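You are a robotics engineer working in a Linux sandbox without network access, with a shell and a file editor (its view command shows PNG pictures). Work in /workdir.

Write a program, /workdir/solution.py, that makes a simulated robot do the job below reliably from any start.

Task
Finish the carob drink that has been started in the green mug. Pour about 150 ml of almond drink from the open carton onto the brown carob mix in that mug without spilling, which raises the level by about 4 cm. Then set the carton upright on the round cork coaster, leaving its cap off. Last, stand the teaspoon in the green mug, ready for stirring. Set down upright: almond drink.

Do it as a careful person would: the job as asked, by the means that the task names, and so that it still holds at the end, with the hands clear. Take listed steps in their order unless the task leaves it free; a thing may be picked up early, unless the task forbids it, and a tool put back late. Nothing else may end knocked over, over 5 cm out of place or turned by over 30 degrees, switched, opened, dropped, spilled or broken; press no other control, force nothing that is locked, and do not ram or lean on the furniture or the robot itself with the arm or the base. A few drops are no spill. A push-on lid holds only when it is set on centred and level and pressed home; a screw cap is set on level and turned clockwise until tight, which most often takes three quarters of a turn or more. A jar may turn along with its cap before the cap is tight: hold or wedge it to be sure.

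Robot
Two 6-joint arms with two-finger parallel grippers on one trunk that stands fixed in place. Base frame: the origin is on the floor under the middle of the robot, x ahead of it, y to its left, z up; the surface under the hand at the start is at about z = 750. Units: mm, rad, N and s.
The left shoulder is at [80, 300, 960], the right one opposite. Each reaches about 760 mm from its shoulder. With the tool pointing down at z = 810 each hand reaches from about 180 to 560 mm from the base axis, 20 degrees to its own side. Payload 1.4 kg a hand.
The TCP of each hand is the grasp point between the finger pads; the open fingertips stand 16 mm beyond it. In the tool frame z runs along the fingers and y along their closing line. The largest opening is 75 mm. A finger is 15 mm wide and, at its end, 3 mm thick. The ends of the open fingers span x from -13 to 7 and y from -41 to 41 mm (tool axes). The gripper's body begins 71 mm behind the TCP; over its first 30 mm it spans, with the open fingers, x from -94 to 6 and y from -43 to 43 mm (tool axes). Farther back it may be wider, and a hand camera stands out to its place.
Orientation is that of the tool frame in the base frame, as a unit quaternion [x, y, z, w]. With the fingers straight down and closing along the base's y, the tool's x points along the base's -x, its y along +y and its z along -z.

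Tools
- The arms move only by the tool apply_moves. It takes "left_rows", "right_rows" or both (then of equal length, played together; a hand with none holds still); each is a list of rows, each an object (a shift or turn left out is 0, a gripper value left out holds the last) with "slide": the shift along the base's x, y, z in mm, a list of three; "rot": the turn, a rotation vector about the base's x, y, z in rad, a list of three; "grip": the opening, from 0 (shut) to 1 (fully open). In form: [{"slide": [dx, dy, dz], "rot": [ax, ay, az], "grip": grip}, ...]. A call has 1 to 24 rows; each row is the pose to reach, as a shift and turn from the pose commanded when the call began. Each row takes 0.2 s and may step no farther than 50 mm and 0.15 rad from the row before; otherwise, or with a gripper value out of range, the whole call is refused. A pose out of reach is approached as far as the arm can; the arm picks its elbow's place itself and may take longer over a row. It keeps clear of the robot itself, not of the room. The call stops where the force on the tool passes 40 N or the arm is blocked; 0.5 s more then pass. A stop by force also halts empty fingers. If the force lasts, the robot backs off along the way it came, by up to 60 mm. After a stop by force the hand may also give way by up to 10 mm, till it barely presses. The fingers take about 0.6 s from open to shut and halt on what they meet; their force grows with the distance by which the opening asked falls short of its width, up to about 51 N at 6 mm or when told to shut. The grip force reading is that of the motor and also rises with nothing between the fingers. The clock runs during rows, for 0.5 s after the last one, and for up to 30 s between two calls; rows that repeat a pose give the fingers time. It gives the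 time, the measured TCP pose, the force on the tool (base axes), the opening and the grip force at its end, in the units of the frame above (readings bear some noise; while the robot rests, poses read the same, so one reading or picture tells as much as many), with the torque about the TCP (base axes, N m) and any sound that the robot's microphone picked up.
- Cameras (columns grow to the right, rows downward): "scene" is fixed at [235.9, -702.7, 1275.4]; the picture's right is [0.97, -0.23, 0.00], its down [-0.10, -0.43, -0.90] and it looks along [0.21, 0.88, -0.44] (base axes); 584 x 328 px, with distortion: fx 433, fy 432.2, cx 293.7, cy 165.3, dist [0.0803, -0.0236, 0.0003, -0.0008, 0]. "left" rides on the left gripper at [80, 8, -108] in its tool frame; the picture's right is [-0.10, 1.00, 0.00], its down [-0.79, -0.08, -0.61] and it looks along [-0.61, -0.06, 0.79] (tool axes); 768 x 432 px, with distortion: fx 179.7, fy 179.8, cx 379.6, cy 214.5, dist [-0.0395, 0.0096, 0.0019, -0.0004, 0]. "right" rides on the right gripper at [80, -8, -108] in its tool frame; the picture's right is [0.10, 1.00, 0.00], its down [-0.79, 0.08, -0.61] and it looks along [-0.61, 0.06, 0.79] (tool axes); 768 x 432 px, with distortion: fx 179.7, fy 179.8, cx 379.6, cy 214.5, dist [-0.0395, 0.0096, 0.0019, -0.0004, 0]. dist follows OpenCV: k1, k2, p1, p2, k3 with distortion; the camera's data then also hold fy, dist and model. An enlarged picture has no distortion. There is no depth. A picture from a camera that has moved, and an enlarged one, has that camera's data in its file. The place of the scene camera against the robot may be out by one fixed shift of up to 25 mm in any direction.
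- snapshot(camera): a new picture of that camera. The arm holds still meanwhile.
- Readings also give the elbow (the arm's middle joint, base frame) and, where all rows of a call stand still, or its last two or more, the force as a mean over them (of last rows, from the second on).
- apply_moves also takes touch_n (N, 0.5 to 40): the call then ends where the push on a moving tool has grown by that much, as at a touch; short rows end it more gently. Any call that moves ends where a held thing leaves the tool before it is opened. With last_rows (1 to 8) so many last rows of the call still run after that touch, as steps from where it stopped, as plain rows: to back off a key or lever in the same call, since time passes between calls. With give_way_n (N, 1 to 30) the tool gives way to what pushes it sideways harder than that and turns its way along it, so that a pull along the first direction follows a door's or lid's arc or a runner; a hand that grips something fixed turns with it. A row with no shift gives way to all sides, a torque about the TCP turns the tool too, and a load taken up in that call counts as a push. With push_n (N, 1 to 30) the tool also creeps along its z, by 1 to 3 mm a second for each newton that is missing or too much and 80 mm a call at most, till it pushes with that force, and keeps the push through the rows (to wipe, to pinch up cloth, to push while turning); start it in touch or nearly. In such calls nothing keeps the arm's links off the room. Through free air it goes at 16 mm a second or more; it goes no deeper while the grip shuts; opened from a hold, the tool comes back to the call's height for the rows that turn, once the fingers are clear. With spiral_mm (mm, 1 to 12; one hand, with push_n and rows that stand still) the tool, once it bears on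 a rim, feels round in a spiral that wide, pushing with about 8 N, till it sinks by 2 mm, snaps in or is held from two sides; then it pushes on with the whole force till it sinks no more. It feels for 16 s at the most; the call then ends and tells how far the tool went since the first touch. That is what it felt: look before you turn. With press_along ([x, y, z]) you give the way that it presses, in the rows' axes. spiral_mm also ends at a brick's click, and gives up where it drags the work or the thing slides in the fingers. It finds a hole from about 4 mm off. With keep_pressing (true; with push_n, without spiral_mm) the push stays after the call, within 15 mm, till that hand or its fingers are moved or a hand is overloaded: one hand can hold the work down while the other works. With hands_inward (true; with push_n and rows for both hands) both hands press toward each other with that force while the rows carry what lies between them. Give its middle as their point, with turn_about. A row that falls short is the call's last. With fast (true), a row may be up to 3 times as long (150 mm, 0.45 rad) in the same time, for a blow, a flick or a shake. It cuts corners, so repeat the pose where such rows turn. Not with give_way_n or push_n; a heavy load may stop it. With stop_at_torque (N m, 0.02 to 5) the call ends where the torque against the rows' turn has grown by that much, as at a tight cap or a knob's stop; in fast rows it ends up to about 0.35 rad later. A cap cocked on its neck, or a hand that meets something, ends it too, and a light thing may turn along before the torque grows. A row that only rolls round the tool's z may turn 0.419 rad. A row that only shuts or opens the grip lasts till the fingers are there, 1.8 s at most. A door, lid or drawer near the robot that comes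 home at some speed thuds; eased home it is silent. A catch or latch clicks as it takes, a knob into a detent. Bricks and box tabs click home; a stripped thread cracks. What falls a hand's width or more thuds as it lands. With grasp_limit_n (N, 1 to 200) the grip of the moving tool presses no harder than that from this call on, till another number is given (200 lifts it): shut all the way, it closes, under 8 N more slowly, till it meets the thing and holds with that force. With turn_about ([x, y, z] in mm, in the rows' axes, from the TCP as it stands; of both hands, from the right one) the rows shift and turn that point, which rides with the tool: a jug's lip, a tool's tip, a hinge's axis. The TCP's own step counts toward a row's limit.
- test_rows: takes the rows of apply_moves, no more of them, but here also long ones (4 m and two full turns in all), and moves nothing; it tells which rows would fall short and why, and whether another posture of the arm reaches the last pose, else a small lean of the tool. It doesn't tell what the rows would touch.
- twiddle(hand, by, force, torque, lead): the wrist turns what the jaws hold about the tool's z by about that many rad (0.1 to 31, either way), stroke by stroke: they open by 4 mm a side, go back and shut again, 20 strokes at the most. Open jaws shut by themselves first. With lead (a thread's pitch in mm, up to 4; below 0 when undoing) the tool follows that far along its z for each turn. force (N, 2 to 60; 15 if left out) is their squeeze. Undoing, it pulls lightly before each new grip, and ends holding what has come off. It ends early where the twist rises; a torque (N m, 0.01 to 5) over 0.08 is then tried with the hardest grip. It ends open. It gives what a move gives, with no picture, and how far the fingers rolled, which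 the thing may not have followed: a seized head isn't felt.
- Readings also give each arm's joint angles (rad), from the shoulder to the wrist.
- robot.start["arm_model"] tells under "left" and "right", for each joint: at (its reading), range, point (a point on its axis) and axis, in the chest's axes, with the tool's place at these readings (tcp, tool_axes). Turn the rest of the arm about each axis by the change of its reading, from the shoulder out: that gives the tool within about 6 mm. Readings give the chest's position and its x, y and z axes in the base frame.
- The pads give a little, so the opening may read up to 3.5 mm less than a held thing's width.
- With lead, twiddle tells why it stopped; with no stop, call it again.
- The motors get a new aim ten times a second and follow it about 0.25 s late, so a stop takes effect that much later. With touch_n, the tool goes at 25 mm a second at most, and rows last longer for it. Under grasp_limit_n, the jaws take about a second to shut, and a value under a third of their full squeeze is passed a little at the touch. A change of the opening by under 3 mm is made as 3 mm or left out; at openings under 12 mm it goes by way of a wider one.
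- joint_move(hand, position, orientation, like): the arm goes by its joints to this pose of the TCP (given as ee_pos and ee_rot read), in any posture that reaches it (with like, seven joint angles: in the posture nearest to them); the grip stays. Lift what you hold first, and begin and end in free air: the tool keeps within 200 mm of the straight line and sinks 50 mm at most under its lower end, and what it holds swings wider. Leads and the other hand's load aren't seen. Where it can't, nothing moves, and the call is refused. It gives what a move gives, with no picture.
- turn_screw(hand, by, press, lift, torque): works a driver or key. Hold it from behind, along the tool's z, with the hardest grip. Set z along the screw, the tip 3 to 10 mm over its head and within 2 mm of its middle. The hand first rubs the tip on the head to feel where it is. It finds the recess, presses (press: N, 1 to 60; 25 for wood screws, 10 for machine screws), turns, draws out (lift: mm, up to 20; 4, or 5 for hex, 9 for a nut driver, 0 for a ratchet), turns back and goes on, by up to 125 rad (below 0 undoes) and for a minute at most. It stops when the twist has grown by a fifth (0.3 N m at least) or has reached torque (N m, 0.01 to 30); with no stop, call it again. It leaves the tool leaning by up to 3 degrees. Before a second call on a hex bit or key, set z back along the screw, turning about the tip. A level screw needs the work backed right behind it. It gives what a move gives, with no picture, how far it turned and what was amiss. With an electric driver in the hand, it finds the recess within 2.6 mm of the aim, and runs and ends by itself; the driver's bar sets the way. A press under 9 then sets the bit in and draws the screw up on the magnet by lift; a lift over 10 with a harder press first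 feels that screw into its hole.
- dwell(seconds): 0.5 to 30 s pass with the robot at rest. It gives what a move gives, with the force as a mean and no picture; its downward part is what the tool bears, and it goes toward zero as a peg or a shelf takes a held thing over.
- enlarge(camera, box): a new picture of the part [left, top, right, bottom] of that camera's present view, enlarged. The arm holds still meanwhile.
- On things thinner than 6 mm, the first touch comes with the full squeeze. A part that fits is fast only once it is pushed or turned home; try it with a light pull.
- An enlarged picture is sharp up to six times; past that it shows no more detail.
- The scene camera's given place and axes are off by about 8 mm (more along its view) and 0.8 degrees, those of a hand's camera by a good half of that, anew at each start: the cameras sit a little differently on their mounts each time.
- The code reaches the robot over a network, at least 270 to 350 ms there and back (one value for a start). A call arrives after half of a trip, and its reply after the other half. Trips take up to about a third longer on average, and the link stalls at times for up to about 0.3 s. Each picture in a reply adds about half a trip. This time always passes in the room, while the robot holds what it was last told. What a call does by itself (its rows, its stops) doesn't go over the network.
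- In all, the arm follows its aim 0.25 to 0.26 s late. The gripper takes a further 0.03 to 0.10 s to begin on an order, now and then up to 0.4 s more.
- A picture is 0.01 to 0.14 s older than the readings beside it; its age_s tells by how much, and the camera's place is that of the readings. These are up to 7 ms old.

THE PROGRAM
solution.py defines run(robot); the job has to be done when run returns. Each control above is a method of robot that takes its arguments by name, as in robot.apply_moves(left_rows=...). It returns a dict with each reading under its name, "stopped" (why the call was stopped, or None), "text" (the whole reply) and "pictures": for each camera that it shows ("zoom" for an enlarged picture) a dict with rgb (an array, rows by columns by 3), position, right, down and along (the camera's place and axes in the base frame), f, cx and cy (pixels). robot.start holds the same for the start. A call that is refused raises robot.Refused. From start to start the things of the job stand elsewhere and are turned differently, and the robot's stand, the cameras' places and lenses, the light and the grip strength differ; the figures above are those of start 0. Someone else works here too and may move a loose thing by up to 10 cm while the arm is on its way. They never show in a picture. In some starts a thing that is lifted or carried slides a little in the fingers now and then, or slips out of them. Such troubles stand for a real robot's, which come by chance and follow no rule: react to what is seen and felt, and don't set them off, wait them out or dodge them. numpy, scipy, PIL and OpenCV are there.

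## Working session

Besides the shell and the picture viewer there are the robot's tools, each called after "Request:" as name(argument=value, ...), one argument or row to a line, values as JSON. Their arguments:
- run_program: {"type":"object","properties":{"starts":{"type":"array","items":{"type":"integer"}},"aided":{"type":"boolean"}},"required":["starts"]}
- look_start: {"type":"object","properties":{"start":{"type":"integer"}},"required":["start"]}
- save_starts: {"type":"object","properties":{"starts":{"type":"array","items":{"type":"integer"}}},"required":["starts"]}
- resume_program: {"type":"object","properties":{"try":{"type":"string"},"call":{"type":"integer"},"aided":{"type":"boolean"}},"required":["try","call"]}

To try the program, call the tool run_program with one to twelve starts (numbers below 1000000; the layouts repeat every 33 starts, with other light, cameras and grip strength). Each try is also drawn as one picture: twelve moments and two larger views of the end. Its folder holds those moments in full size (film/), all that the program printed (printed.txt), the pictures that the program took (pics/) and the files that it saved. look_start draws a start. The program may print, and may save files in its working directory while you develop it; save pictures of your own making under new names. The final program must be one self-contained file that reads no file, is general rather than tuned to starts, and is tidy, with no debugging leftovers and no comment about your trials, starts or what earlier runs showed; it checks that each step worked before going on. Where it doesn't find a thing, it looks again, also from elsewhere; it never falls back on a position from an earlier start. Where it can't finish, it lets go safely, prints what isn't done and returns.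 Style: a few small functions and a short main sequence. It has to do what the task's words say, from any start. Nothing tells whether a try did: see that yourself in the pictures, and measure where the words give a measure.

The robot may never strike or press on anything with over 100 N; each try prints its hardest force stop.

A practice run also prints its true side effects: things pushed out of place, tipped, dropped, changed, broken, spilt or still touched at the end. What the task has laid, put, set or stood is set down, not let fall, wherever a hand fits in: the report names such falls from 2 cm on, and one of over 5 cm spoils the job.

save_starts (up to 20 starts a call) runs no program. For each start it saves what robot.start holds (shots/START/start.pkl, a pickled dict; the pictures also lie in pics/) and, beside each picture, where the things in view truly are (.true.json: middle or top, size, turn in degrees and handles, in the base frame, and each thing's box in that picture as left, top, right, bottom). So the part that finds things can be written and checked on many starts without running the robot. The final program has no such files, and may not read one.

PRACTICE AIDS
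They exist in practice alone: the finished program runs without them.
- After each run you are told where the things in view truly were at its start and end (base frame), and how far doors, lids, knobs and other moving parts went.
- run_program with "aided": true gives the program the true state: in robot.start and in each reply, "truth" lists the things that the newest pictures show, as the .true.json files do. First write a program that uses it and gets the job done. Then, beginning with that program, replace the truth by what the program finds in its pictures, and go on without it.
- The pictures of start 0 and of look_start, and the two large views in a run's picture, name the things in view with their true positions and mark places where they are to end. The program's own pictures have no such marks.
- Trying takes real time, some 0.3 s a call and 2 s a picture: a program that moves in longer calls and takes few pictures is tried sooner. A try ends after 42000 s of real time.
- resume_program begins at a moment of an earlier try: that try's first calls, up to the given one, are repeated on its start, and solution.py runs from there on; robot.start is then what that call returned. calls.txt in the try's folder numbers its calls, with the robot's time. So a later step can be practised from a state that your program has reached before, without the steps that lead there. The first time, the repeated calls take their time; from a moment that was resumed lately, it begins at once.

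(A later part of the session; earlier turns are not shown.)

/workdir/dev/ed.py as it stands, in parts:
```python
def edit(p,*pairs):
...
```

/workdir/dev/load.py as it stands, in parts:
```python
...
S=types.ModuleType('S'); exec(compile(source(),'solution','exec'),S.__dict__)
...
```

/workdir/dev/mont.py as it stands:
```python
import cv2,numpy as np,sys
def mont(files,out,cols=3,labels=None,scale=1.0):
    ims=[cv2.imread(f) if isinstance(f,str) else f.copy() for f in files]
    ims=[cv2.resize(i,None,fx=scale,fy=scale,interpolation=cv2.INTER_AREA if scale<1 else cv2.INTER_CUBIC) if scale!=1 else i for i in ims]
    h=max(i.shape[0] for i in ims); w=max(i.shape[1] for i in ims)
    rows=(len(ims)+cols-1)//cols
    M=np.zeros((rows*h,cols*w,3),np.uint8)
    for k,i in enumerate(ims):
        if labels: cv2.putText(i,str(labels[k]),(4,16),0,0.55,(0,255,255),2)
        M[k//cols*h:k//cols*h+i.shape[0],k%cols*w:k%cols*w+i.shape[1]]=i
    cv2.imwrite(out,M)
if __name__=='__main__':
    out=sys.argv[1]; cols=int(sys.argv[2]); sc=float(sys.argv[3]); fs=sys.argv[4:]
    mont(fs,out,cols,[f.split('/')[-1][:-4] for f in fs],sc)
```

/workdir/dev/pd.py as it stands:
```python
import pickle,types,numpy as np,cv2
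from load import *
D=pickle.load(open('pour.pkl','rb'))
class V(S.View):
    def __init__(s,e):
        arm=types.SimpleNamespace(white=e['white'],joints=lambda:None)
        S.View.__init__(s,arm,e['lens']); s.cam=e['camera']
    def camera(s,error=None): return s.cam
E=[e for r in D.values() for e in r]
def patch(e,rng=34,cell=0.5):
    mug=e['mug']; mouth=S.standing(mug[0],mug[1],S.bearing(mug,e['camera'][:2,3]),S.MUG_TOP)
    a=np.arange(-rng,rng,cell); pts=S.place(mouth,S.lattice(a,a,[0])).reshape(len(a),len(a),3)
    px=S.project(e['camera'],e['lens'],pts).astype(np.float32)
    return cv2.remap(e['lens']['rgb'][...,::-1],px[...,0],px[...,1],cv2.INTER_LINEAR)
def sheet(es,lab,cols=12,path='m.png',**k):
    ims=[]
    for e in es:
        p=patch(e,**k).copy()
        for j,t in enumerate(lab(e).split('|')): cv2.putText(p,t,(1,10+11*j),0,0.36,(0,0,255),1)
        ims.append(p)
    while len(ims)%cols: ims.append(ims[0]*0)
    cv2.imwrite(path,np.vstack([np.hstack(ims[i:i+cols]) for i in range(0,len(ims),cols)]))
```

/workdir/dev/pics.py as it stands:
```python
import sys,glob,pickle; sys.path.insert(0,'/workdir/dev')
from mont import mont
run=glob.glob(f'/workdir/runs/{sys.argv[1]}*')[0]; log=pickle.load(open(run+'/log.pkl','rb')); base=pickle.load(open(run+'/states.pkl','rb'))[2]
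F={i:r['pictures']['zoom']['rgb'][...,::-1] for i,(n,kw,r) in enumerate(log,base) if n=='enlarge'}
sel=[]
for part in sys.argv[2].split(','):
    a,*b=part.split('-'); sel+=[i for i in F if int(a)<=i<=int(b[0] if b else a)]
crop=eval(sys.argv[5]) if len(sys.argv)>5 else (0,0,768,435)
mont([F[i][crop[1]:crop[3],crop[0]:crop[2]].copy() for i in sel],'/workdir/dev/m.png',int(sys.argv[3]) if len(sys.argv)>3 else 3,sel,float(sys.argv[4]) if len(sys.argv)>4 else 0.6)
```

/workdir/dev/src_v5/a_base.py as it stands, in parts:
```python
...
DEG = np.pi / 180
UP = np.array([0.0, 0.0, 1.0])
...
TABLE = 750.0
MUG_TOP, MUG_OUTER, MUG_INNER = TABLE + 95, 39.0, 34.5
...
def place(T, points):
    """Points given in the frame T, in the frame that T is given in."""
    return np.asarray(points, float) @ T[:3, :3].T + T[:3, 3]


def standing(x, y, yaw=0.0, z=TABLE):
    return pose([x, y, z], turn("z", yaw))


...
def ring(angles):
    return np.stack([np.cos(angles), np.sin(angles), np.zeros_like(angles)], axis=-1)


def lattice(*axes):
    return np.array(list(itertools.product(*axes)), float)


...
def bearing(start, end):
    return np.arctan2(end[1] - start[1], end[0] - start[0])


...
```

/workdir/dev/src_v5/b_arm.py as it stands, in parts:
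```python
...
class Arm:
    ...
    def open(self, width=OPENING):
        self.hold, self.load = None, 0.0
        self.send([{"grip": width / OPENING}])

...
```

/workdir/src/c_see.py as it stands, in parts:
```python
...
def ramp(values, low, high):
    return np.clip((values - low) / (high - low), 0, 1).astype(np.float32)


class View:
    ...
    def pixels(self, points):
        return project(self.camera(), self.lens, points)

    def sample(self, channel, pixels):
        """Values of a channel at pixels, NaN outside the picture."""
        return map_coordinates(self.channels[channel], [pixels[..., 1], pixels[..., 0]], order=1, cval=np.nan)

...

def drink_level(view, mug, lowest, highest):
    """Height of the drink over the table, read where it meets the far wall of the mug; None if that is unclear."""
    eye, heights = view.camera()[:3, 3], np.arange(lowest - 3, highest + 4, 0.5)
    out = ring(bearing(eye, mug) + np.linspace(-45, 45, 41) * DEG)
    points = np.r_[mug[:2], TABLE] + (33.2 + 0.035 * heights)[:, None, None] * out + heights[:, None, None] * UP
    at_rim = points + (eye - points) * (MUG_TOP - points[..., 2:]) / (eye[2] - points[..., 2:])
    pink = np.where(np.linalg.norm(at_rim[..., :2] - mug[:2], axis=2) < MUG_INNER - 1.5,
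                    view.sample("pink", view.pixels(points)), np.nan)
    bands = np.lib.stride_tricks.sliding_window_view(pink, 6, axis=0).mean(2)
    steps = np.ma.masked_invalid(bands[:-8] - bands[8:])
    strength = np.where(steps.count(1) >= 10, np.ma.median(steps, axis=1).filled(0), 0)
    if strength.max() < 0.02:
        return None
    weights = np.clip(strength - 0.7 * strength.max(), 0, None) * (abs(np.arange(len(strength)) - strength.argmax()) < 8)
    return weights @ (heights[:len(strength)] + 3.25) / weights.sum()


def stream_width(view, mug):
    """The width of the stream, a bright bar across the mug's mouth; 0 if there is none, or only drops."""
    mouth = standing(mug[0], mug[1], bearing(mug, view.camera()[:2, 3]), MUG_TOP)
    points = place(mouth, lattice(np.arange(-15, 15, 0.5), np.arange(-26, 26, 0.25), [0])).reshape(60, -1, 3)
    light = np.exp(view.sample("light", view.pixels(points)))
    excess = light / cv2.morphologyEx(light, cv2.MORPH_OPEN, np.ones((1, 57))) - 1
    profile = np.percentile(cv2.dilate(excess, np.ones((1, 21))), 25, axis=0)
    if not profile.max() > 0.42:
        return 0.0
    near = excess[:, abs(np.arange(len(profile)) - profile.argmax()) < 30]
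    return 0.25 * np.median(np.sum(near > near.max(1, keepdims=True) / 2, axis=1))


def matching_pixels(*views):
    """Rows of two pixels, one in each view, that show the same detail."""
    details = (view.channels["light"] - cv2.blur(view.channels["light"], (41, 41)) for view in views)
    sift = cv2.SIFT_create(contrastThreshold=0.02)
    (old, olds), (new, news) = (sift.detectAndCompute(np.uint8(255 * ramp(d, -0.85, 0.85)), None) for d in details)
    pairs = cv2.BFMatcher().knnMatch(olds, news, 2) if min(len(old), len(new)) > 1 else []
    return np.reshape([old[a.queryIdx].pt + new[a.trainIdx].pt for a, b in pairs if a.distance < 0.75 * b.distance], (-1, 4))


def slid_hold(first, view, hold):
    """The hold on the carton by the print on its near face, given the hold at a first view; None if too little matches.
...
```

View /workdir/dev/m.png

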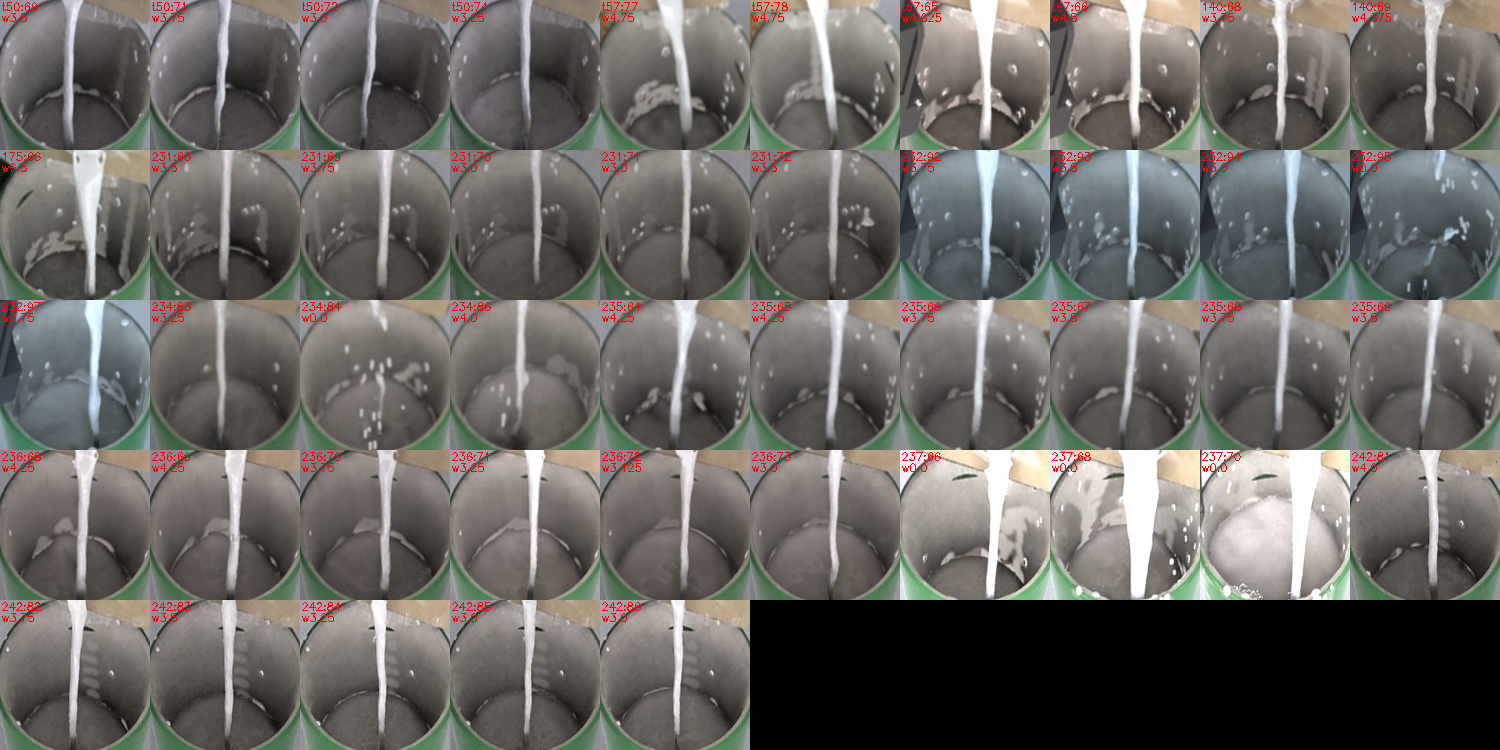

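```bash
cd /workdir/dev; cat > t_s3.py <<'EOF'
from pd import *
import warnings; warnings.simplefilter('ignore')
def wall(view,mug,heights,ch):
    eye=view.camera()[:3,3]; out = S.ring(S.bearing(eye, mug) + np.linspace(-45, 45, 41) * S.DEG)
    points = np.r_[mug[:2], S.TABLE] + (33.2 + 0.035 * heights)[:, None, None] * out + heights[:, None, None] * S.UP
    at_rim = points + (eye - points) * (S.MUG_TOP - points[..., 2:]) / (eye[2] - points[..., 2:])
    return np.where(np.linalg.norm(at_rim[..., :2] - mug[:2], axis=2) < S.MUG_INNER - 1.5, view.sample(ch, view.pixels(points)), np.nan)
H=np.arange(15,85,0.5)
def groove(e):
    L=wall(V(e),e['mug'],H,'light')
    b=np.lib.stride_tricks.sliding_window_view(L,3,axis=0).mean(2)  # centre H+0.5
    k=5
    g=(b[:-2*k]+b[2*k:])/2-b[k:-k]
    g=np.ma.masked_invalid(g); s=np.where(g.count(1)>=10,np.ma.median(g,axis=1).filled(0),0)
    return H[:len(s)]+0.5+k/2,s
if __name__=='__main__':
  for run,es in D.items():
    o=[]
    for e in es:
        if not(e['w'] or e['level'] is None or e['w'] is None): continue
        h,s=groove(e); i=s.argmax(); sec=s[abs(h-h[i])>5].max()
        o.append(f"{'R' if e['w'] is None else ''}{'--' if e['level'] is None else round(e['level'])}/{h[i]:.0f}({s[i]*100:.0f},{sec*100:.0f})")
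    print(run[-3:],' '.join(o))
EOF
python3 t_s3.py
```

```text
t50 R22/24(10,1) 34/24(32,9) 41/40(7,1) --/35(20,18) 42/36(21,18) --/38(14,12) --/46(12,11) --/54(8,3) R53/50(10,8) R50/51(8,5) 62/61(5,1) R66/67(10,0)
t57 R23/23(10,1) --/27(23,2) --/30(3,2) R38/36(12,5) R39/37(13,4) 51/48(4,1) 53/51(3,1) 57/56(4,1) 61/59(3,1) R64/65(6,1)
t62 R23/24(24,1) 29/36(3,2) 31/30(32,2) 34/32(14,1) 37/34(15,2) 42/40(14,3) 45/42(16,2) 52/50(10,1) 55/53(11,1) 57/54(9,1) 60/58(6,1) R61/62(9,1)
t67 R23/22(10,1) --/28(19,10) --/29(25,10) R34/32(8,2) R35/34(7,1) 40/40(6,1) 46/46(5,1) 54/53(3,1) 57/57(2,1) R59/60(8,1)
t67 
107 
107 
107 
107 
107 R24/24(14,2) R23/24(16,1) R23/24(13,1)
107 
107 R23/24(12,1)
107 R24/24(13,1) 35/34(16,1) 34/33(20,1) 38/36(18,1) 40/40(18,1) 50/49(12,1) 55/54(9,1) 57/55(9,1) 59/57(6,1) R61/62(9,1)
129 
140 R24/24(13,1) 29/21(19,18) 31/26(10,6) --/30(26,4) --/33(11,4) R36/34(16,14) R36/34(16,11) 40/40(9,1) 47/46(7,1) 49/48(6,1) 52/50(6,1) 57/56(4,1) 58/57(3,1) 59/58(3,1) 60/60(3,2) 62/62(3,1) R62/64(7,1)
154 R24/24(18,1) 32/32(14,1) 38/36(12,1) 37/36(10,1) 42/40(10,1) 43/42(10,1) 50/48(10,1) 63/62(4,1) R66/66(9,1)
175 R23/24(15,1) --/32(23,6) R34/33(23,2) R35/33(21,3) 40/40(8,1) 42/40(8,1) 48/48(6,1) 50/49(8,1) 58/56(4,1) R60/62(7,1)
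197 R23/23(9,0) 37/35(12,0) 43/42(8,1) 50/48(6,1) 50/48(5,1) 60/58(5,1) R64/64(7,1)
213 R24/23(13,1) 29/28(16,2) 37/35(17,1) 44/42(15,1) 55/52(8,2) 56/54(7,1) 57/56(9,2) 58/56(6,1) 59/58(7,1) R61/61(10,1)
228 R24/24(12,1) 27/28(8,1) 33/32(8,1) 34/33(11,1) 38/38(13,1) 44/42(14,1) 46/44(12,1) 55/52(9,1) 63/60(6,1) R65/66(9,1)
231 R23/24(14,1) 28/21(22,14) --/30(26,15) 36/32(8,3) --/40(10,2) --/42(7,2) --/44(8,1) --/50(6,5) R48/46(6,6) R50/46(6,5) 54/52(4,1) 54/53(4,1) 60/58(3,1) R61/62(6,3)
232 R23/24(22,0) 33/26(14,11) --/44(5,3) --/45(8,6) --/45(5,4) --/40(9,4) --/58(3,2) R55/52(7,6) R54/52(6,4) 60/58(4,1) R61/62(6,2)
233 R23/24(23,1) 28/29(10,1) 30/30(8,1) 41/40(11,1) 51/49(9,1) 54/52(9,1) 57/56(7,3) 57/56(7,2) 63/62(5,1) R64/65(9,1)
234 R24/25(12,0) 33/34(11,6) 40/34(8,3) --/48(6,1) --/53(8,7) --/58(4,3) R58/56(7,2) R58/56(5,2) R61/63(5,2)
235 R23/24(13,1) --/28(3,1) --/33(10,5) --/34(7,6) --/36(15,11) --/39(8,6) --/44(7,2) R44/42(8,5) R45/42(7,4) 50/48(4,1) 51/50(4,1) 63/62(3,1) R66/68(7,1)
236 R24/24(21,0) 30/23(29,7) --/44(14,5) --/46(4,3) --/42(5,3) --/50(10,6) --/50(6,1) --/49(7,2) R52/54(10,4) R52/54(7,1) 56/54(4,1) 64/62(3,1) R66/68(7,1)
237 R25/25(14,1) --/28(16,3) --/50(4,1) --/71(3,1) R75/74(16,3)
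238 R23/24(15,1) 28/24(6,2) 30/31(7,1) 40/39(10,1) 42/40(11,1) 50/49(8,1) 54/52(7,1) 56/54(7,1) 57/56(7,1) 60/58(5,1) R61/62(8,1)
240 R23/24(12,2) 30/30(9,1) 32/32(10,1) 32/32(10,1) 36/35(9,2) 44/42(9,1) 46/45(9,1) 48/48(7,1) 49/48(8,1) 50/48(7,1) 56/54(5,1) 57/56(6,1) 59/58(4,1) R60/62(9,1)
242 R23/24(17,1) 29/24(23,5) --/34(9,1) --/36(8,1) --/39(9,1) --/41(14,8) --/42(11,1) --/44(13,1) R44/42(15,7) R43/42(13,4) 48/46(7,1) 55/53(3,1) 56/55(3,1) 58/56(4,1) 63/62(3,1) R66/67(8,1)
243 R24/24(10,1) 29/30(7,2) 33/32(9,2) 36/34(11,2) 38/38(13,1) 41/40(12,1) 41/40(12,1) 47/46(9,1) 55/54(7,2) 58/56(6,1) 66/66(5,1) R69/70(8,1)
244 R22/22(11,0) 34/32(13,0) 39/37(11,1) 40/38(12,1) 43/42(13,1) 44/42(11,1) 48/46(11,1) 49/46(11,1) 51/50(8,1) 52/50(8,1) 64/62(4,1) R68/68(9,1)
```

```bash
cd /workdir/dev; cat > t_s4.py <<'EOF'
from pd import *
np.set_printoptions(linewidth=250)
def band(e):
    view=V(e); mug=e['mug']
    mouth = S.standing(mug[0], mug[1], S.bearing(mug, view.camera()[:2, 3]), S.MUG_TOP)
    points = S.place(mouth, S.lattice(np.arange(-15, 15, 0.5), np.arange(-26, 26, 0.25), [0])).reshape(60, -1, 3)
    return np.exp(view.sample("light", view.pixels(points)))
for e in D['045_start237']:
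    if e['call'] in (66,70): print(band(e)[5::16,40:200:4].round().astype(int))
for run,es in D.items():
    o=[(band(e).max(1).mean(),np.median(band(e)),np.percentile(e['lens']['rgb'],90)) for e in es if e['w']]
    if o: print(run,np.round(np.min(o,0)),np.round(np.max(o,0)))
EOF
python3 t_s4.py
```

```text
[[184 182 182 184 187 190 190 187 187 189 190 190 189 186 184 182 183 183 187 185 186 184 188 249 259 260 259 261 260 258 215 198 202 203 201 197 197 199 199 199]
 [169 167 166 165 166 166 162 164 166 166 167 168 167 167 166 161 159 160 159 157 158 160 157 200 259 258 260 261 251 185 194 216 221 222 221 220 219 216 215 210]
 [141 142 141 137 136 133 133 132 134 134 133 130 132 133 134 131 128 128 130 130 129 129 125 195 260 260 261 243 184 195 195 195 199 192 164 155 184 203 196 163]
 [101 102  98  95  89  87  87  90  88  87  85  85  82  80  88 107 123 129 128 167 174 137 111 239 260 261 256 168 178 190 190 188 189 176 145 142 176 189 162 109]]
[[210 216 226 238 244 250 250 244 217 206 198 209 222 232 236 233 225 213 204 200 197 195 200 220 247 260 259 260 259 260 260 260 260 260 215 191 193 193 195 193]
 [218 221 222 225 225 226 231 232 238 246 247 247 247 249 250 247 250 248 245 239 235 232 231 225 230 257 259 260 260 261 260 260 257 224 216 209 191 179 172 171]
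 [242 245 245 243 240 237 237 239 236 236 236 236 235 238 240 240 235 236 234 234 234 229 227 224 233 260 260 261 261 260 261 254 226 230 230 231 227 222 216 210]
 [229 231 231 232 229 230 228 225 223 219 217 218 218 218 217 218 220 219 220 221 220 218 216 210 217 256 259 260 260 259 243 202 205 203 210 211 210 205 204 201]]
031_start50 [191.  71. 165.] [244. 119. 200.]
031_start57 [225. 112. 183.] [254. 121. 211.]
031_start62 [211.  96. 168.] [227. 108. 183.]
031_start67 [254. 125. 208.] [261. 142. 234.]
042_start107 [202.  92. 165.] [230. 106. 188.]
044_start140 [192.  93. 173.] [250. 117. 200.]
044_start154 [247. 112. 201.] [259. 133. 213.]
044_start175 [224.  95. 172.] [248. 115. 190.]
044_start197 [191.  87. 158.] [233. 114. 183.]
044_start213 [220. 105. 177.] [235. 117. 191.]
044_start228 [180.  89. 157.] [232. 110. 191.]
045_start231 [178.  89. 153.] [211. 110. 178.]
045_start232 [219.  98. 184.] [238. 122. 208.]
045_start233 [215. 104. 167.] [259. 133. 209.]
045_start234 [191.  88. 156.] [211. 115. 173.]
045_start235 [187.  95. 169.] [242. 125. 190.]
045_start236 [216.  96. 162.] [255. 133. 203.]
045_start238 [164.  76. 139.] [193.  93. 167.]
045_start240 [193.  93. 158.] [238. 101. 176.]
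045_start242 [202.  96. 172.] [248. 140. 201.]
045_start243 [195.  96. 162.] [236. 111. 191.]
045_start244 [227. 103. 186.] [260. 136. 210.]
```

```bash
cd /workdir/dev; cat > t_x.py <<'EOF'
import glob,pickle,numpy as np
for run in sorted(glob.glob('../runs/04[45]*')):
    log=pickle.load(open(run+'/log.pkl','rb')); o={'left':[],'right':[]}
    for i,(n,kw,r) in enumerate(log):
        if n=='enlarge': o[kw['camera']].append(int(np.percentile(r['pictures']['zoom']['rgb'].mean(2),80)))
    print(run[-3:],*[f"{k} {np.percentile(v,[0,25,50,75,100]).astype(int)}" for k,v in o.items()])
    if run.endswith('237'): print(o['right'])
EOF
python3 t_x.py; python3 pics.py 045_start237 "1-48,77-140" 6 0.3
```

```text
140 left [157 166 177 182 192] right [166 179 184 188 206]
154 left [177 185 189 196 207] right [186 203 209 215 233]
175 left [149 174 178 182 197] right [148 167 174 184 203]
197 left [149 163 172 181 195] right [151 162 168 174 189]
213 left [143 149 160 174 181] right [161 175 178 187 211]
228 left [134 147 154 165 167] right [149 165 171 175 194]
231 left [142 149 156 161 175] right [146 152 159 163 182]
232 left [162 172 181 194 207] right [158 172 180 187 215]
233 left [183 198 213 226 249] right [163 182 190 197 209]
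234 left [140 155 159 164 183] right [146 158 164 168 177]
235 left [146 155 160 168 182] right [159 170 176 182 197]
236 left [153 165 169 174 193] right [152 171 176 182 198]
237 left [163 170 183 187 194] right [254 255 255 255 255]
[255, 255, 255, 254, 254, 255, 255, 255, 255, 255, 255, 255, 255, 255, 255, 255, 255, 255, 255, 255, 255, 255, 255, 255, 254, 255, 255, 255, 255]
238 left [154 164 175 186 200] right [129 141 148 156 167]
240 left [132 145 154 158 163] right [148 159 161 170 185]
242 left [179 197 206 215 234] right [164 179 182 189 209]
243 left [165 180 185 192 218] right [159 170 178 184 201]
244 left [150 173 185 190 199] right [180 197 201 211 228]
```

View /workdir/dev/m.png

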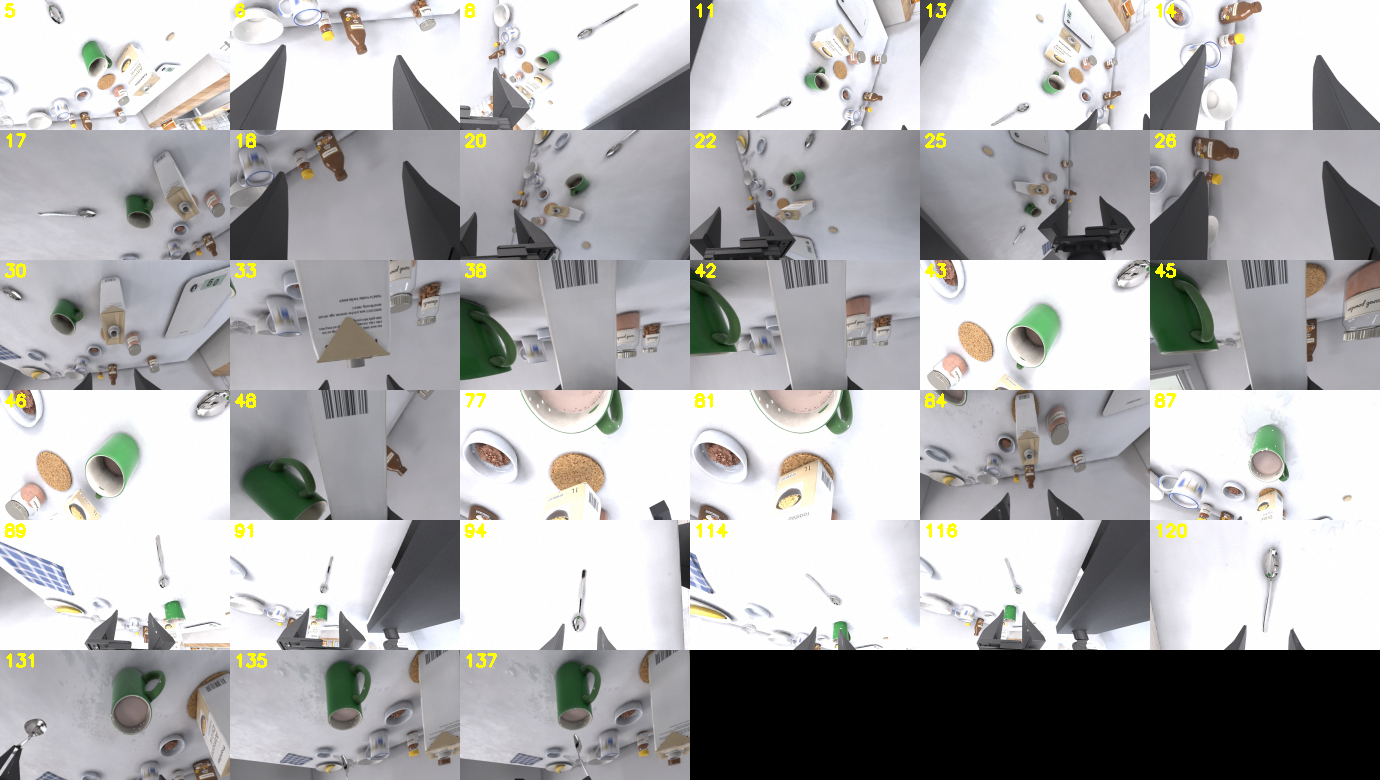

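Request:
save_starts(
  starts=[300,301,302,303,304,305,306,307,308,309,310,311,312,313,314,315,316,317,318,319],
)

```text
shots/300: start.pkl, pics/000_scene.true.json, pics/000_right.true.json, pics/000_left.true.json
shots/301: start.pkl, pics/000_scene.true.json, pics/000_right.true.json, pics/000_left.true.json
shots/302: start.pkl, pics/000_scene.true.json, pics/000_right.true.json, pics/000_left.true.json
shots/303: start.pkl, pics/000_scene.true.json, pics/000_right.true.json, pics/000_left.true.json
shots/304: start.pkl, pics/000_scene.true.json, pics/000_right.true.json, pics/000_left.true.json
shots/305: start.pkl, pics/000_scene.true.json, pics/000_right.true.json, pics/000_left.true.json
shots/306: start.pkl, pics/000_scene.true.json, pics/000_right.true.json, pics/000_left.true.json
shots/307: start.pkl, pics/000_scene.true.json, pics/000_right.true.json, pics/000_left.true.json
shots/308: start.pkl, pics/000_scene.true.json, pics/000_right.true.json, pics/000_left.true.json
shots/309: start.pkl, pics/000_scene.true.json, pics/000_right.true.json, pics/000_left.true.json
shots/310: start.pkl, pics/000_scene.true.json, pics/000_right.true.json, pics/000_left.true.json
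shots/311: start.pkl, pics/000_scene.true.json, pics/000_right.true.json, pics/000_left.true.json
shots/312: start.pkl, pics/000_scene.true.json, pics/000_right.true.json, pics/000_left.true.json
shots/313: start.pkl, pics/000_scene.true.json, pics/000_right.true.json, pics/000_left.true.json
shots/314: start.pkl, pics/000_scene.true.json, pics/000_right.true.json, pics/000_left.true.json
shots/315: start.pkl, pics/000_scene.true.json, pics/000_right.true.json, pics/000_left.true.json
shots/316: start.pkl, pics/000_scene.true.json, pics/000_right.true.json, pics/000_left.true.json
shots/317: start.pkl, pics/000_scene.true.json, pics/000_right.true.json, pics/000_left.true.json
shots/318: start.pkl, pics/000_scene.true.json, pics/000_right.true.json, pics/000_left.true.json
shots/319: start.pkl, pics/000_scene.true.json, pics/000_right.true.json, pics/000_left.true.json
```

Request:
save_starts(
  starts=[320,321,322,323,324,325,326,327,328,329,330,331,332,333,334,335,336,337,338,339],
)

```text
shots/320: start.pkl, pics/000_scene.true.json, pics/000_right.true.json, pics/000_left.true.json
shots/321: start.pkl, pics/000_scene.true.json, pics/000_right.true.json, pics/000_left.true.json
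shots/322: start.pkl, pics/000_scene.true.json, pics/000_right.true.json, pics/000_left.true.json
shots/323: start.pkl, pics/000_scene.true.json, pics/000_right.true.json, pics/000_left.true.json
shots/324: start.pkl, pics/000_scene.true.json, pics/000_right.true.json, pics/000_left.true.json
shots/325: start.pkl, pics/000_scene.true.json, pics/000_right.true.json, pics/000_left.true.json
shots/326: start.pkl, pics/000_scene.true.json, pics/000_right.true.json, pics/000_left.true.json
shots/327: start.pkl, pics/000_scene.true.json, pics/000_right.true.json, pics/000_left.true.json
shots/328: start.pkl, pics/000_scene.true.json, pics/000_right.true.json, pics/000_left.true.json
shots/329: start.pkl, pics/000_scene.true.json, pics/000_right.true.json, pics/000_left.true.json
shots/330: start.pkl, pics/000_scene.true.json, pics/000_right.true.json, pics/000_left.true.json
shots/331: start.pkl, pics/000_scene.true.json, pics/000_right.true.json, pics/000_left.true.json
shots/332: start.pkl, pics/000_scene.true.json, pics/000_right.true.json, pics/000_left.true.json
shots/333: start.pkl, pics/000_scene.true.json, pics/000_right.true.json, pics/000_left.true.json
shots/334: start.pkl, pics/000_scene.true.json, pics/000_right.true.json, pics/000_left.true.json
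shots/335: start.pkl, pics/000_scene.true.json, pics/000_right.true.json, pics/000_left.true.json
shots/336: start.pkl, pics/000_scene.true.json, pics/000_right.true.json, pics/000_left.true.json
shots/337: start.pkl, pics/000_scene.true.json, pics/000_right.true.json, pics/000_left.true.json
shots/338: start.pkl, pics/000_scene.true.json, pics/000_right.true.json, pics/000_left.true.json
shots/339: start.pkl, pics/000_scene.true.json, pics/000_right.true.json, pics/000_left.true.json
```

```bash
cd /workdir/dev; cat > t_cam.py <<'EOF'
import glob,pickle,numpy as np,cv2,sys
from mont import mont
R=[]
for f in sorted(glob.glob('../shots/*/start.pkl'),key=lambda f:int(f.split('/')[2])):
    s=int(f.split('/')[2]); st=pickle.load(open(f,'rb'))
    for c in ('left','right'):
        im=st['pictures'][c]['rgb']; g=im.mean(2).astype(np.float32); m=g>np.percentile(g,50)
        col=np.log(im[m].mean(0)+1); noise=np.median(abs(g-cv2.medianBlur(g,3))[m]); noise=np.mean(np.minimum(abs(g-cv2.blur(g,(3,3))),6)[m])
        e=np.hypot(cv2.Sobel(g,-1,1,0),cv2.Sobel(g,-1,0,1)); g2=cv2.GaussianBlur(g,(0,0),2); e2=np.hypot(cv2.Sobel(g2,-1,1,0),cv2.Sobel(g2,-1,0,1))
        R.append((s,c,np.percentile(g,80),col[0]-col[2],col[1]-(col[0]+col[2])/2,noise,np.percentile(e,99.7)/np.percentile(e2,99.7),im))
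print(len(R)); sel=[]
for k,n in ((2,'bright'),(3,'warm'),(4,'green'),(5,'noise'),(6,'sharp')):
    o=sorted(R,key=lambda r:r[k]); print(n,'med %.2f'%o[len(o)//2][k],[f'{r[0]}{r[1][0]} {r[k]:.2f}' for r in o[:6]],[f'{r[0]}{r[1][0]} {r[k]:.2f}' for r in o[-7:]]); sel+=o[:2]+o[-2:]
mont([r[7][...,::-1].copy() for r in sel],'m.png',4,[f'{r[0]}{r[1][0]}' for r in sel],0.46)
EOF
python3 t_cam.py
```

```text
150
bright med 185.00 ['330l 134.67', '302l 147.33', '328l 148.00', '303l 151.33', '335l 151.33', '315l 153.00'] ['312r 217.33', '30r 218.33', '27r 222.67', '26r 225.00', '305r 228.00', '331l 229.00', '319r 233.33']
warm med -0.02 ['324r -0.14', '307l -0.12', '308l -0.12', '12l -0.11', '311l -0.10', '316l -0.10'] ['302l 0.06', '322l 0.06', '322r 0.07', '319l 0.08', '20l 0.08', '334r 0.09', '16r 0.11']
green med -0.02 ['325r -0.05', '334r -0.04', '304r -0.04', '315r -0.04', '322r -0.04', '315l -0.04'] ['312r -0.00', '331r -0.00', '8l -0.00', '11l -0.00', '317r -0.00', '26r 0.01', '7l 0.02']
noise med 0.79 ['2l 0.44', '308l 0.46', '24r 0.48', '313r 0.48', '311r 0.50', '334r 0.50'] ['16l 1.41', '320r 1.42', '8l 1.43', '326r 1.44', '320l 1.46', '303l 1.58', '29r 1.59']
sharp med 2.17 ['24l 1.74', '311r 1.75', '321r 1.78', '8r 1.78', '31r 1.78', '324r 1.81'] ['23r 2.59', '302r 2.61', '16r 2.62', '21l 2.62', '325r 2.65', '305l 2.67', '326r 2.96']
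```

View /workdir/dev/m.png

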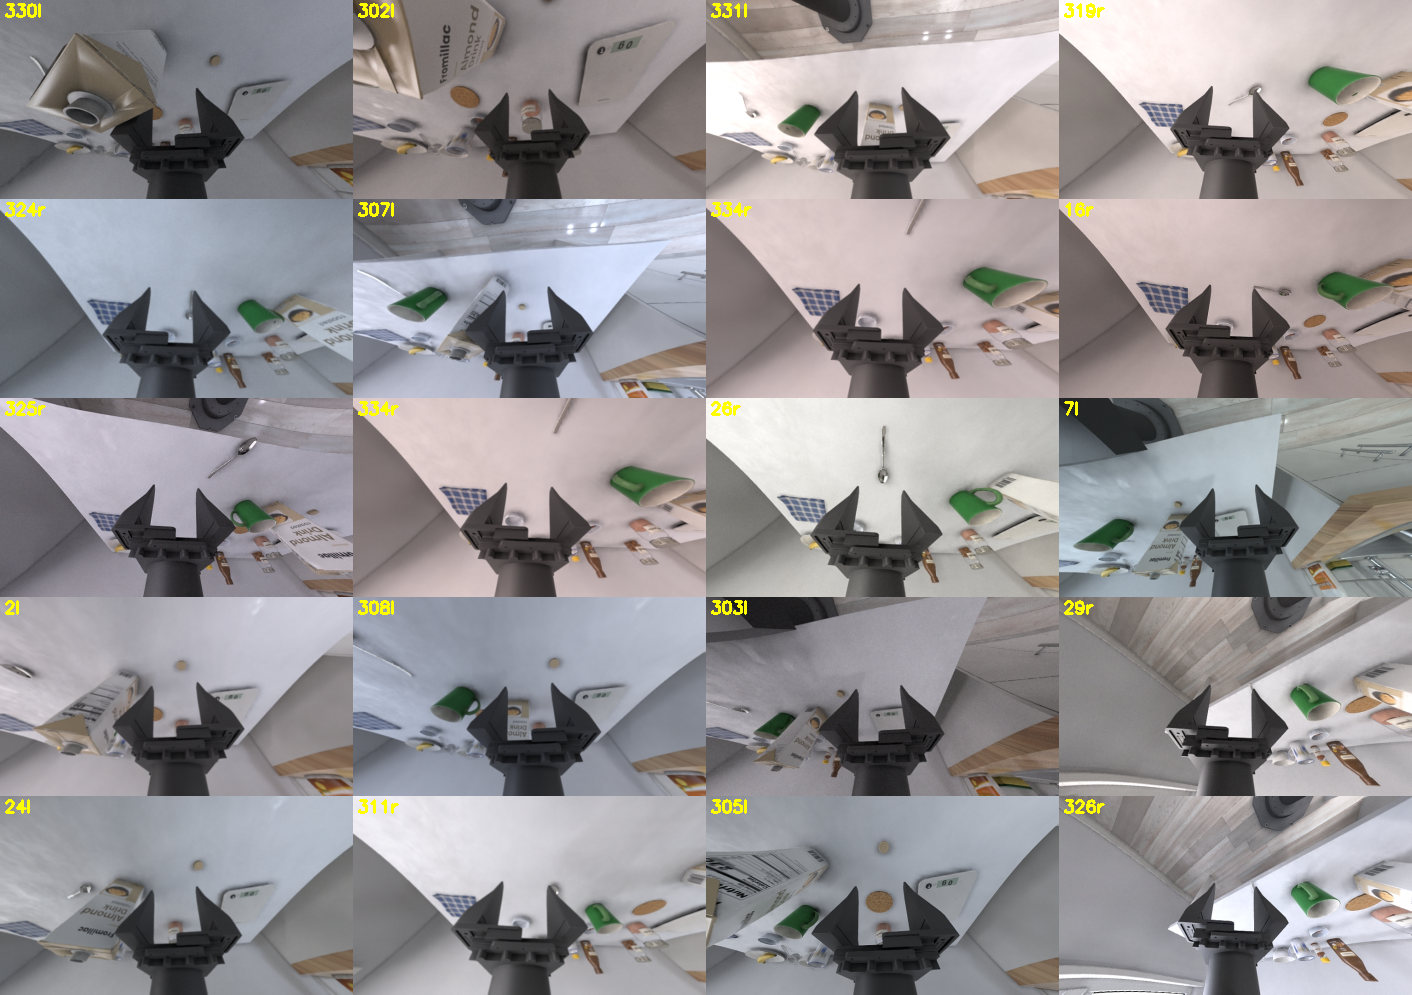

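```bash
cd /workdir/dev; cat > e1.py <<'EOF'
from ed import edit
edit('src/c_see.py', ('def drink_level(', 'def matching_pixels('), '''def drink_level(view, mug, lowest, highest):
    """Height of the drink over the table, read where it meets the far wall of the mug; None if that is unclear.

    The drink is pinker than the wall, unless it is not mixed yet; a fine dark line runs along its edge.
    """
    eye, heights = view.camera()[:3, 3], np.arange(lowest - 3, highest + 4, 0.5)
    out = ring(bearing(eye, mug) + np.linspace(-45, 45, 41) * DEG)
    points = np.r_[mug[:2], TABLE] + (33.2 + 0.035 * heights)[:, None, None] * out + heights[:, None, None] * UP
    at_rim = points + (eye - points) * (MUG_TOP - points[..., 2:]) / (eye[2] - points[..., 2:])
    visible = np.linalg.norm(at_rim[..., :2] - mug[:2], axis=2) < MUG_INNER - 1.5

    def along_wall(channel, pattern):
        values = np.where(visible, view.sample(channel, view.pixels(points)), np.nan)
        fits = np.ma.masked_invalid(np.lib.stride_tricks.sliding_window_view(values, 14, axis=0) @ pattern)
        return np.where(fits.count(1) >= 10, np.ma.median(fits, axis=1).filled(0), 0)

    strength = (along_wall("pink", np.repeat([1, 0, -1], [6, 2, 6]) / 6)
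                + along_wall("light", np.repeat([1, 0, -2, 0, 1, 0], [3, 2, 3, 2, 3, 1]) / 15))
    if strength.max() < 0.02:
        return None
    weights = np.clip(strength - 0.7 * strength.max(), 0, None) * (abs(np.arange(len(strength)) - strength.argmax()) < 8)
    return weights @ (heights[:len(strength)] + 3.25) / weights.sum()


def stream_width(view, mug):
    """The width of the stream, a bright bar across the mug's mouth; 0 if there is none, or only drops.

    Where the picture is clipped at white, the stream is brighter than it reads.
    """
    mouth = standing(mug[0], mug[1], bearing(mug, view.camera()[:2, 3]), MUG_TOP)
    points = place(mouth, lattice(np.arange(-15, 15, 0.5), np.arange(-26, 26, 0.25), [0])).reshape(60, -1, 3)
    light = np.exp(view.sample("light", view.pixels(points)))
    light *= 1 + 0.7 * ramp(light, 252, 258)
    excess = light / cv2.morphologyEx(light, cv2.MORPH_OPEN, np.ones((1, 77))) - 1
    profile = np.percentile(cv2.dilate(excess, np.ones((1, 21))), 25, axis=0)
    if not profile.max() > 0.42:
        return 0.0
    near = excess[:, abs(np.arange(len(profile)) - profile.argmax()) < 30]
    return 0.25 * np.median(np.sum(near > near.max(1, keepdims=True) / 2, axis=1))


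''')
EOF
cat ed.py; python3 e1.py; cat > t_s5.py <<'EOF'
from pd import *
import sys,warnings; warnings.simplefilter('ignore')
def gain(e,g):
    e=dict(e); L=dict(e['lens']); L['rgb']=np.clip(L['rgb']*g+ (np.random.randn(*L['rgb'].shape)*0.5),0,255).astype(np.uint8); e['lens']=L; return e
for target in (None,110,250,300,340):
    bad=[]; dw=[]; dl=[]; none=0
    for run,es in D.items():
        if not es: continue
        b=np.percentile(es[0]['lens']['rgb'].mean(2),80)
        if target and b>250: continue
        for e in es:
            v=V(gain(e,target/b) if target else e)
            if e['w'] is not None:
                w=S.stream_width(v,e['mug'])
                if (w>0)!=(e['w']>0): bad.append(f"{run[-3:]}:{e['call']} {e['w']}->{w}")
                elif w: dw.append(w-e['w'])
            l=S.drink_level(v,e['mug'],15,80); none+=l is None
            if l and e['level']: dl.append(l-e['level'])
    print(target,'flips',bad,'dw',np.percentile(dw,[0,5,50,95,100]).round(2),'none',none,'dl',np.percentile(dl,[0,1,5,50,95,99,100]).round(1))
EOF
python3 t_s5.py
```

```text
def edit(p,*pairs):
    p='/workdir/'+p; s=open(p).read()
    for a,b in zip(pairs[::2],pairs[1::2]):
        if isinstance(a,tuple):
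            i=s.index(a[0]); j=s.index(a[1],i+1) if a[1] else len(s); s=s[:i]+b+s[j:]
        else:
            assert a in s,a; s=s.replace(a,b)
    open(p,'w').write(s)
None flips ['237:66 0.0->3.625', '237:68 0.0->11.625', '237:70 0.0->6.75'] dw [-2.88 -2.    0.    0.25  0.25] none 4 dl [-9.2 -4.1 -1.5 -0.   1.6  2.2  3.3]
110 flips [] dw [-0.25 -0.12  0.    0.25  0.5 ] none 3 dl [-9.2 -4.1 -1.6 -0.   1.6  2.1  3.5]
250 flips ['242:79 2.5->0.0'] dw [-2.75 -1.99 -1.25 -0.75 -0.25] none 3 dl [-9.2 -3.1 -1.5 -0.   1.6  2.1  3.6]
300 flips ['242:122 1.75->0.0'] dw [-1.75 -1.12 -0.75 -0.25  1.75] none 2 dl [-9.1 -3.1 -1.5 -0.   1.6  2.2  3.4]
340 flips ['234:84 0.0->2.875', '234:86 4.0->0.0', '235:95 0.0->2.375', '242:122 1.75->0.0', '244:65 0.0->1.5'] dw [-1.   -0.75 -0.25  0.25  4.5 ] none 2 dl [-9.2 -3.1 -1.5 -0.   1.6  2.2  3.5]
```

```bash
cd /workdir/dev; cat > e1.py <<'EOF'
from ed import edit
edit('src/c_see.py', '''    light *= 1 + 0.7 * ramp(light, 252, 258)
''','', '''cv2.dilate(excess, np.ones((1, 21)))''','''cv2.dilate(excess * np.where(light > 255, 6, 1), np.ones((1, 21)))''')
EOF
python3 e1.py; python3 t_s5.py; cat > t_s6.py <<'EOF'
from pd import *
for run,es in D.items():
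    o=[]
    for e in es:
        if not(e['w'] or e['level'] is None or e['w'] is None): continue
        l=S.drink_level(V(e),e['mug'],19,80)
        o.append(f"{'R' if e['w'] is None else ''}{'--' if e['level'] is None else round(e['level'])}/{l and round(l)}")
    if any('--' in x for x in o): print(run[-3:],' '.join(o))
EOF
python3 t_s6.py
```

```text
None flips ['237:66 0.0->7.5', '237:68 0.0->12.0', '237:70 0.0->7.5'] dw [-0.25 -0.12  0.    0.25  0.5 ] none 4 dl [-9.2 -4.1 -1.5 -0.   1.6  2.2  3.3]
110 flips [] dw [-0.25 -0.12  0.    0.25  0.5 ] none 3 dl [-9.1 -4.8 -1.6 -0.1  1.6  2.2  3.3]
250 flips ['242:79 2.5->0.0'] dw [0.   0.12 0.5  0.75 3.38] none 2 dl [-9.2 -4.1 -1.5 -0.   1.6  2.2  3.4]
300 flips ['242:122 1.75->0.0'] dw [0.   0.39 0.75 1.5  5.12] none 4 dl [-9.2 -4.1 -1.5 -0.   1.6  2.2  3.3]
340 flips ['232:131 3.25->0.0', '233:65 2.625->0.0', '233:71 3.5->0.0', '234:84 0.0->4.875', '234:86 4.0->0.0', '235:95 0.0->5.5', '242:122 1.75->0.0'] dw [0.25 0.5  1.   2.14 5.75] none 2 dl [-9.1 -4.2 -1.5 -0.1  1.6  2.2  3.7]
t50 R22/24 34/25 41/41 --/42 42/43 --/45 --/46 --/53 R53/51 R50/51 62/62 R66/67
t57 R23/24 --/27 --/None R38/37 R39/38 51/50 53/52 57/56 61/60 R64/65
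t67 R23/23 --/28 --/30 R34/33 R35/34 40/40 46/46 54/54 57/57 R59/60
140 R24/24 29/29 31/31 --/31 --/33 R36/35 R36/35 40/40 47/46 49/48 52/51 57/57 58/58 59/59 60/60 62/62 R62/63
175 R23/24 --/32 R34/33 R35/33 40/41 42/41 48/48 50/49 58/58 R60/61
231 R23/25 28/29 --/29 36/37 --/40 --/42 --/45 --/50 R48/47 R50/52 54/54 54/54 60/60 R61/63
232 R23/24 33/33 --/45 --/45 --/45 --/40 --/54 R55/53 R54/53 60/59 R61/62
234 R24/24 33/34 40/41 --/49 --/53 --/58 R58/56 R58/57 R61/63
235 R23/24 --/None --/33 --/41 --/36 --/39 --/44 R44/43 R45/43 50/49 51/50 63/63 R66/67
236 R24/24 30/23 --/45 --/None --/44 --/45 --/50 --/50 R52/54 R52/54 56/55 64/63 R66/68
237 R25/25 --/28 --/None --/70 R75/74
242 R23/23 29/25 --/35 --/36 --/39 --/41 --/42 --/44 R44/42 R43/42 48/47 55/54 56/56 58/57 63/63 R66/67
```

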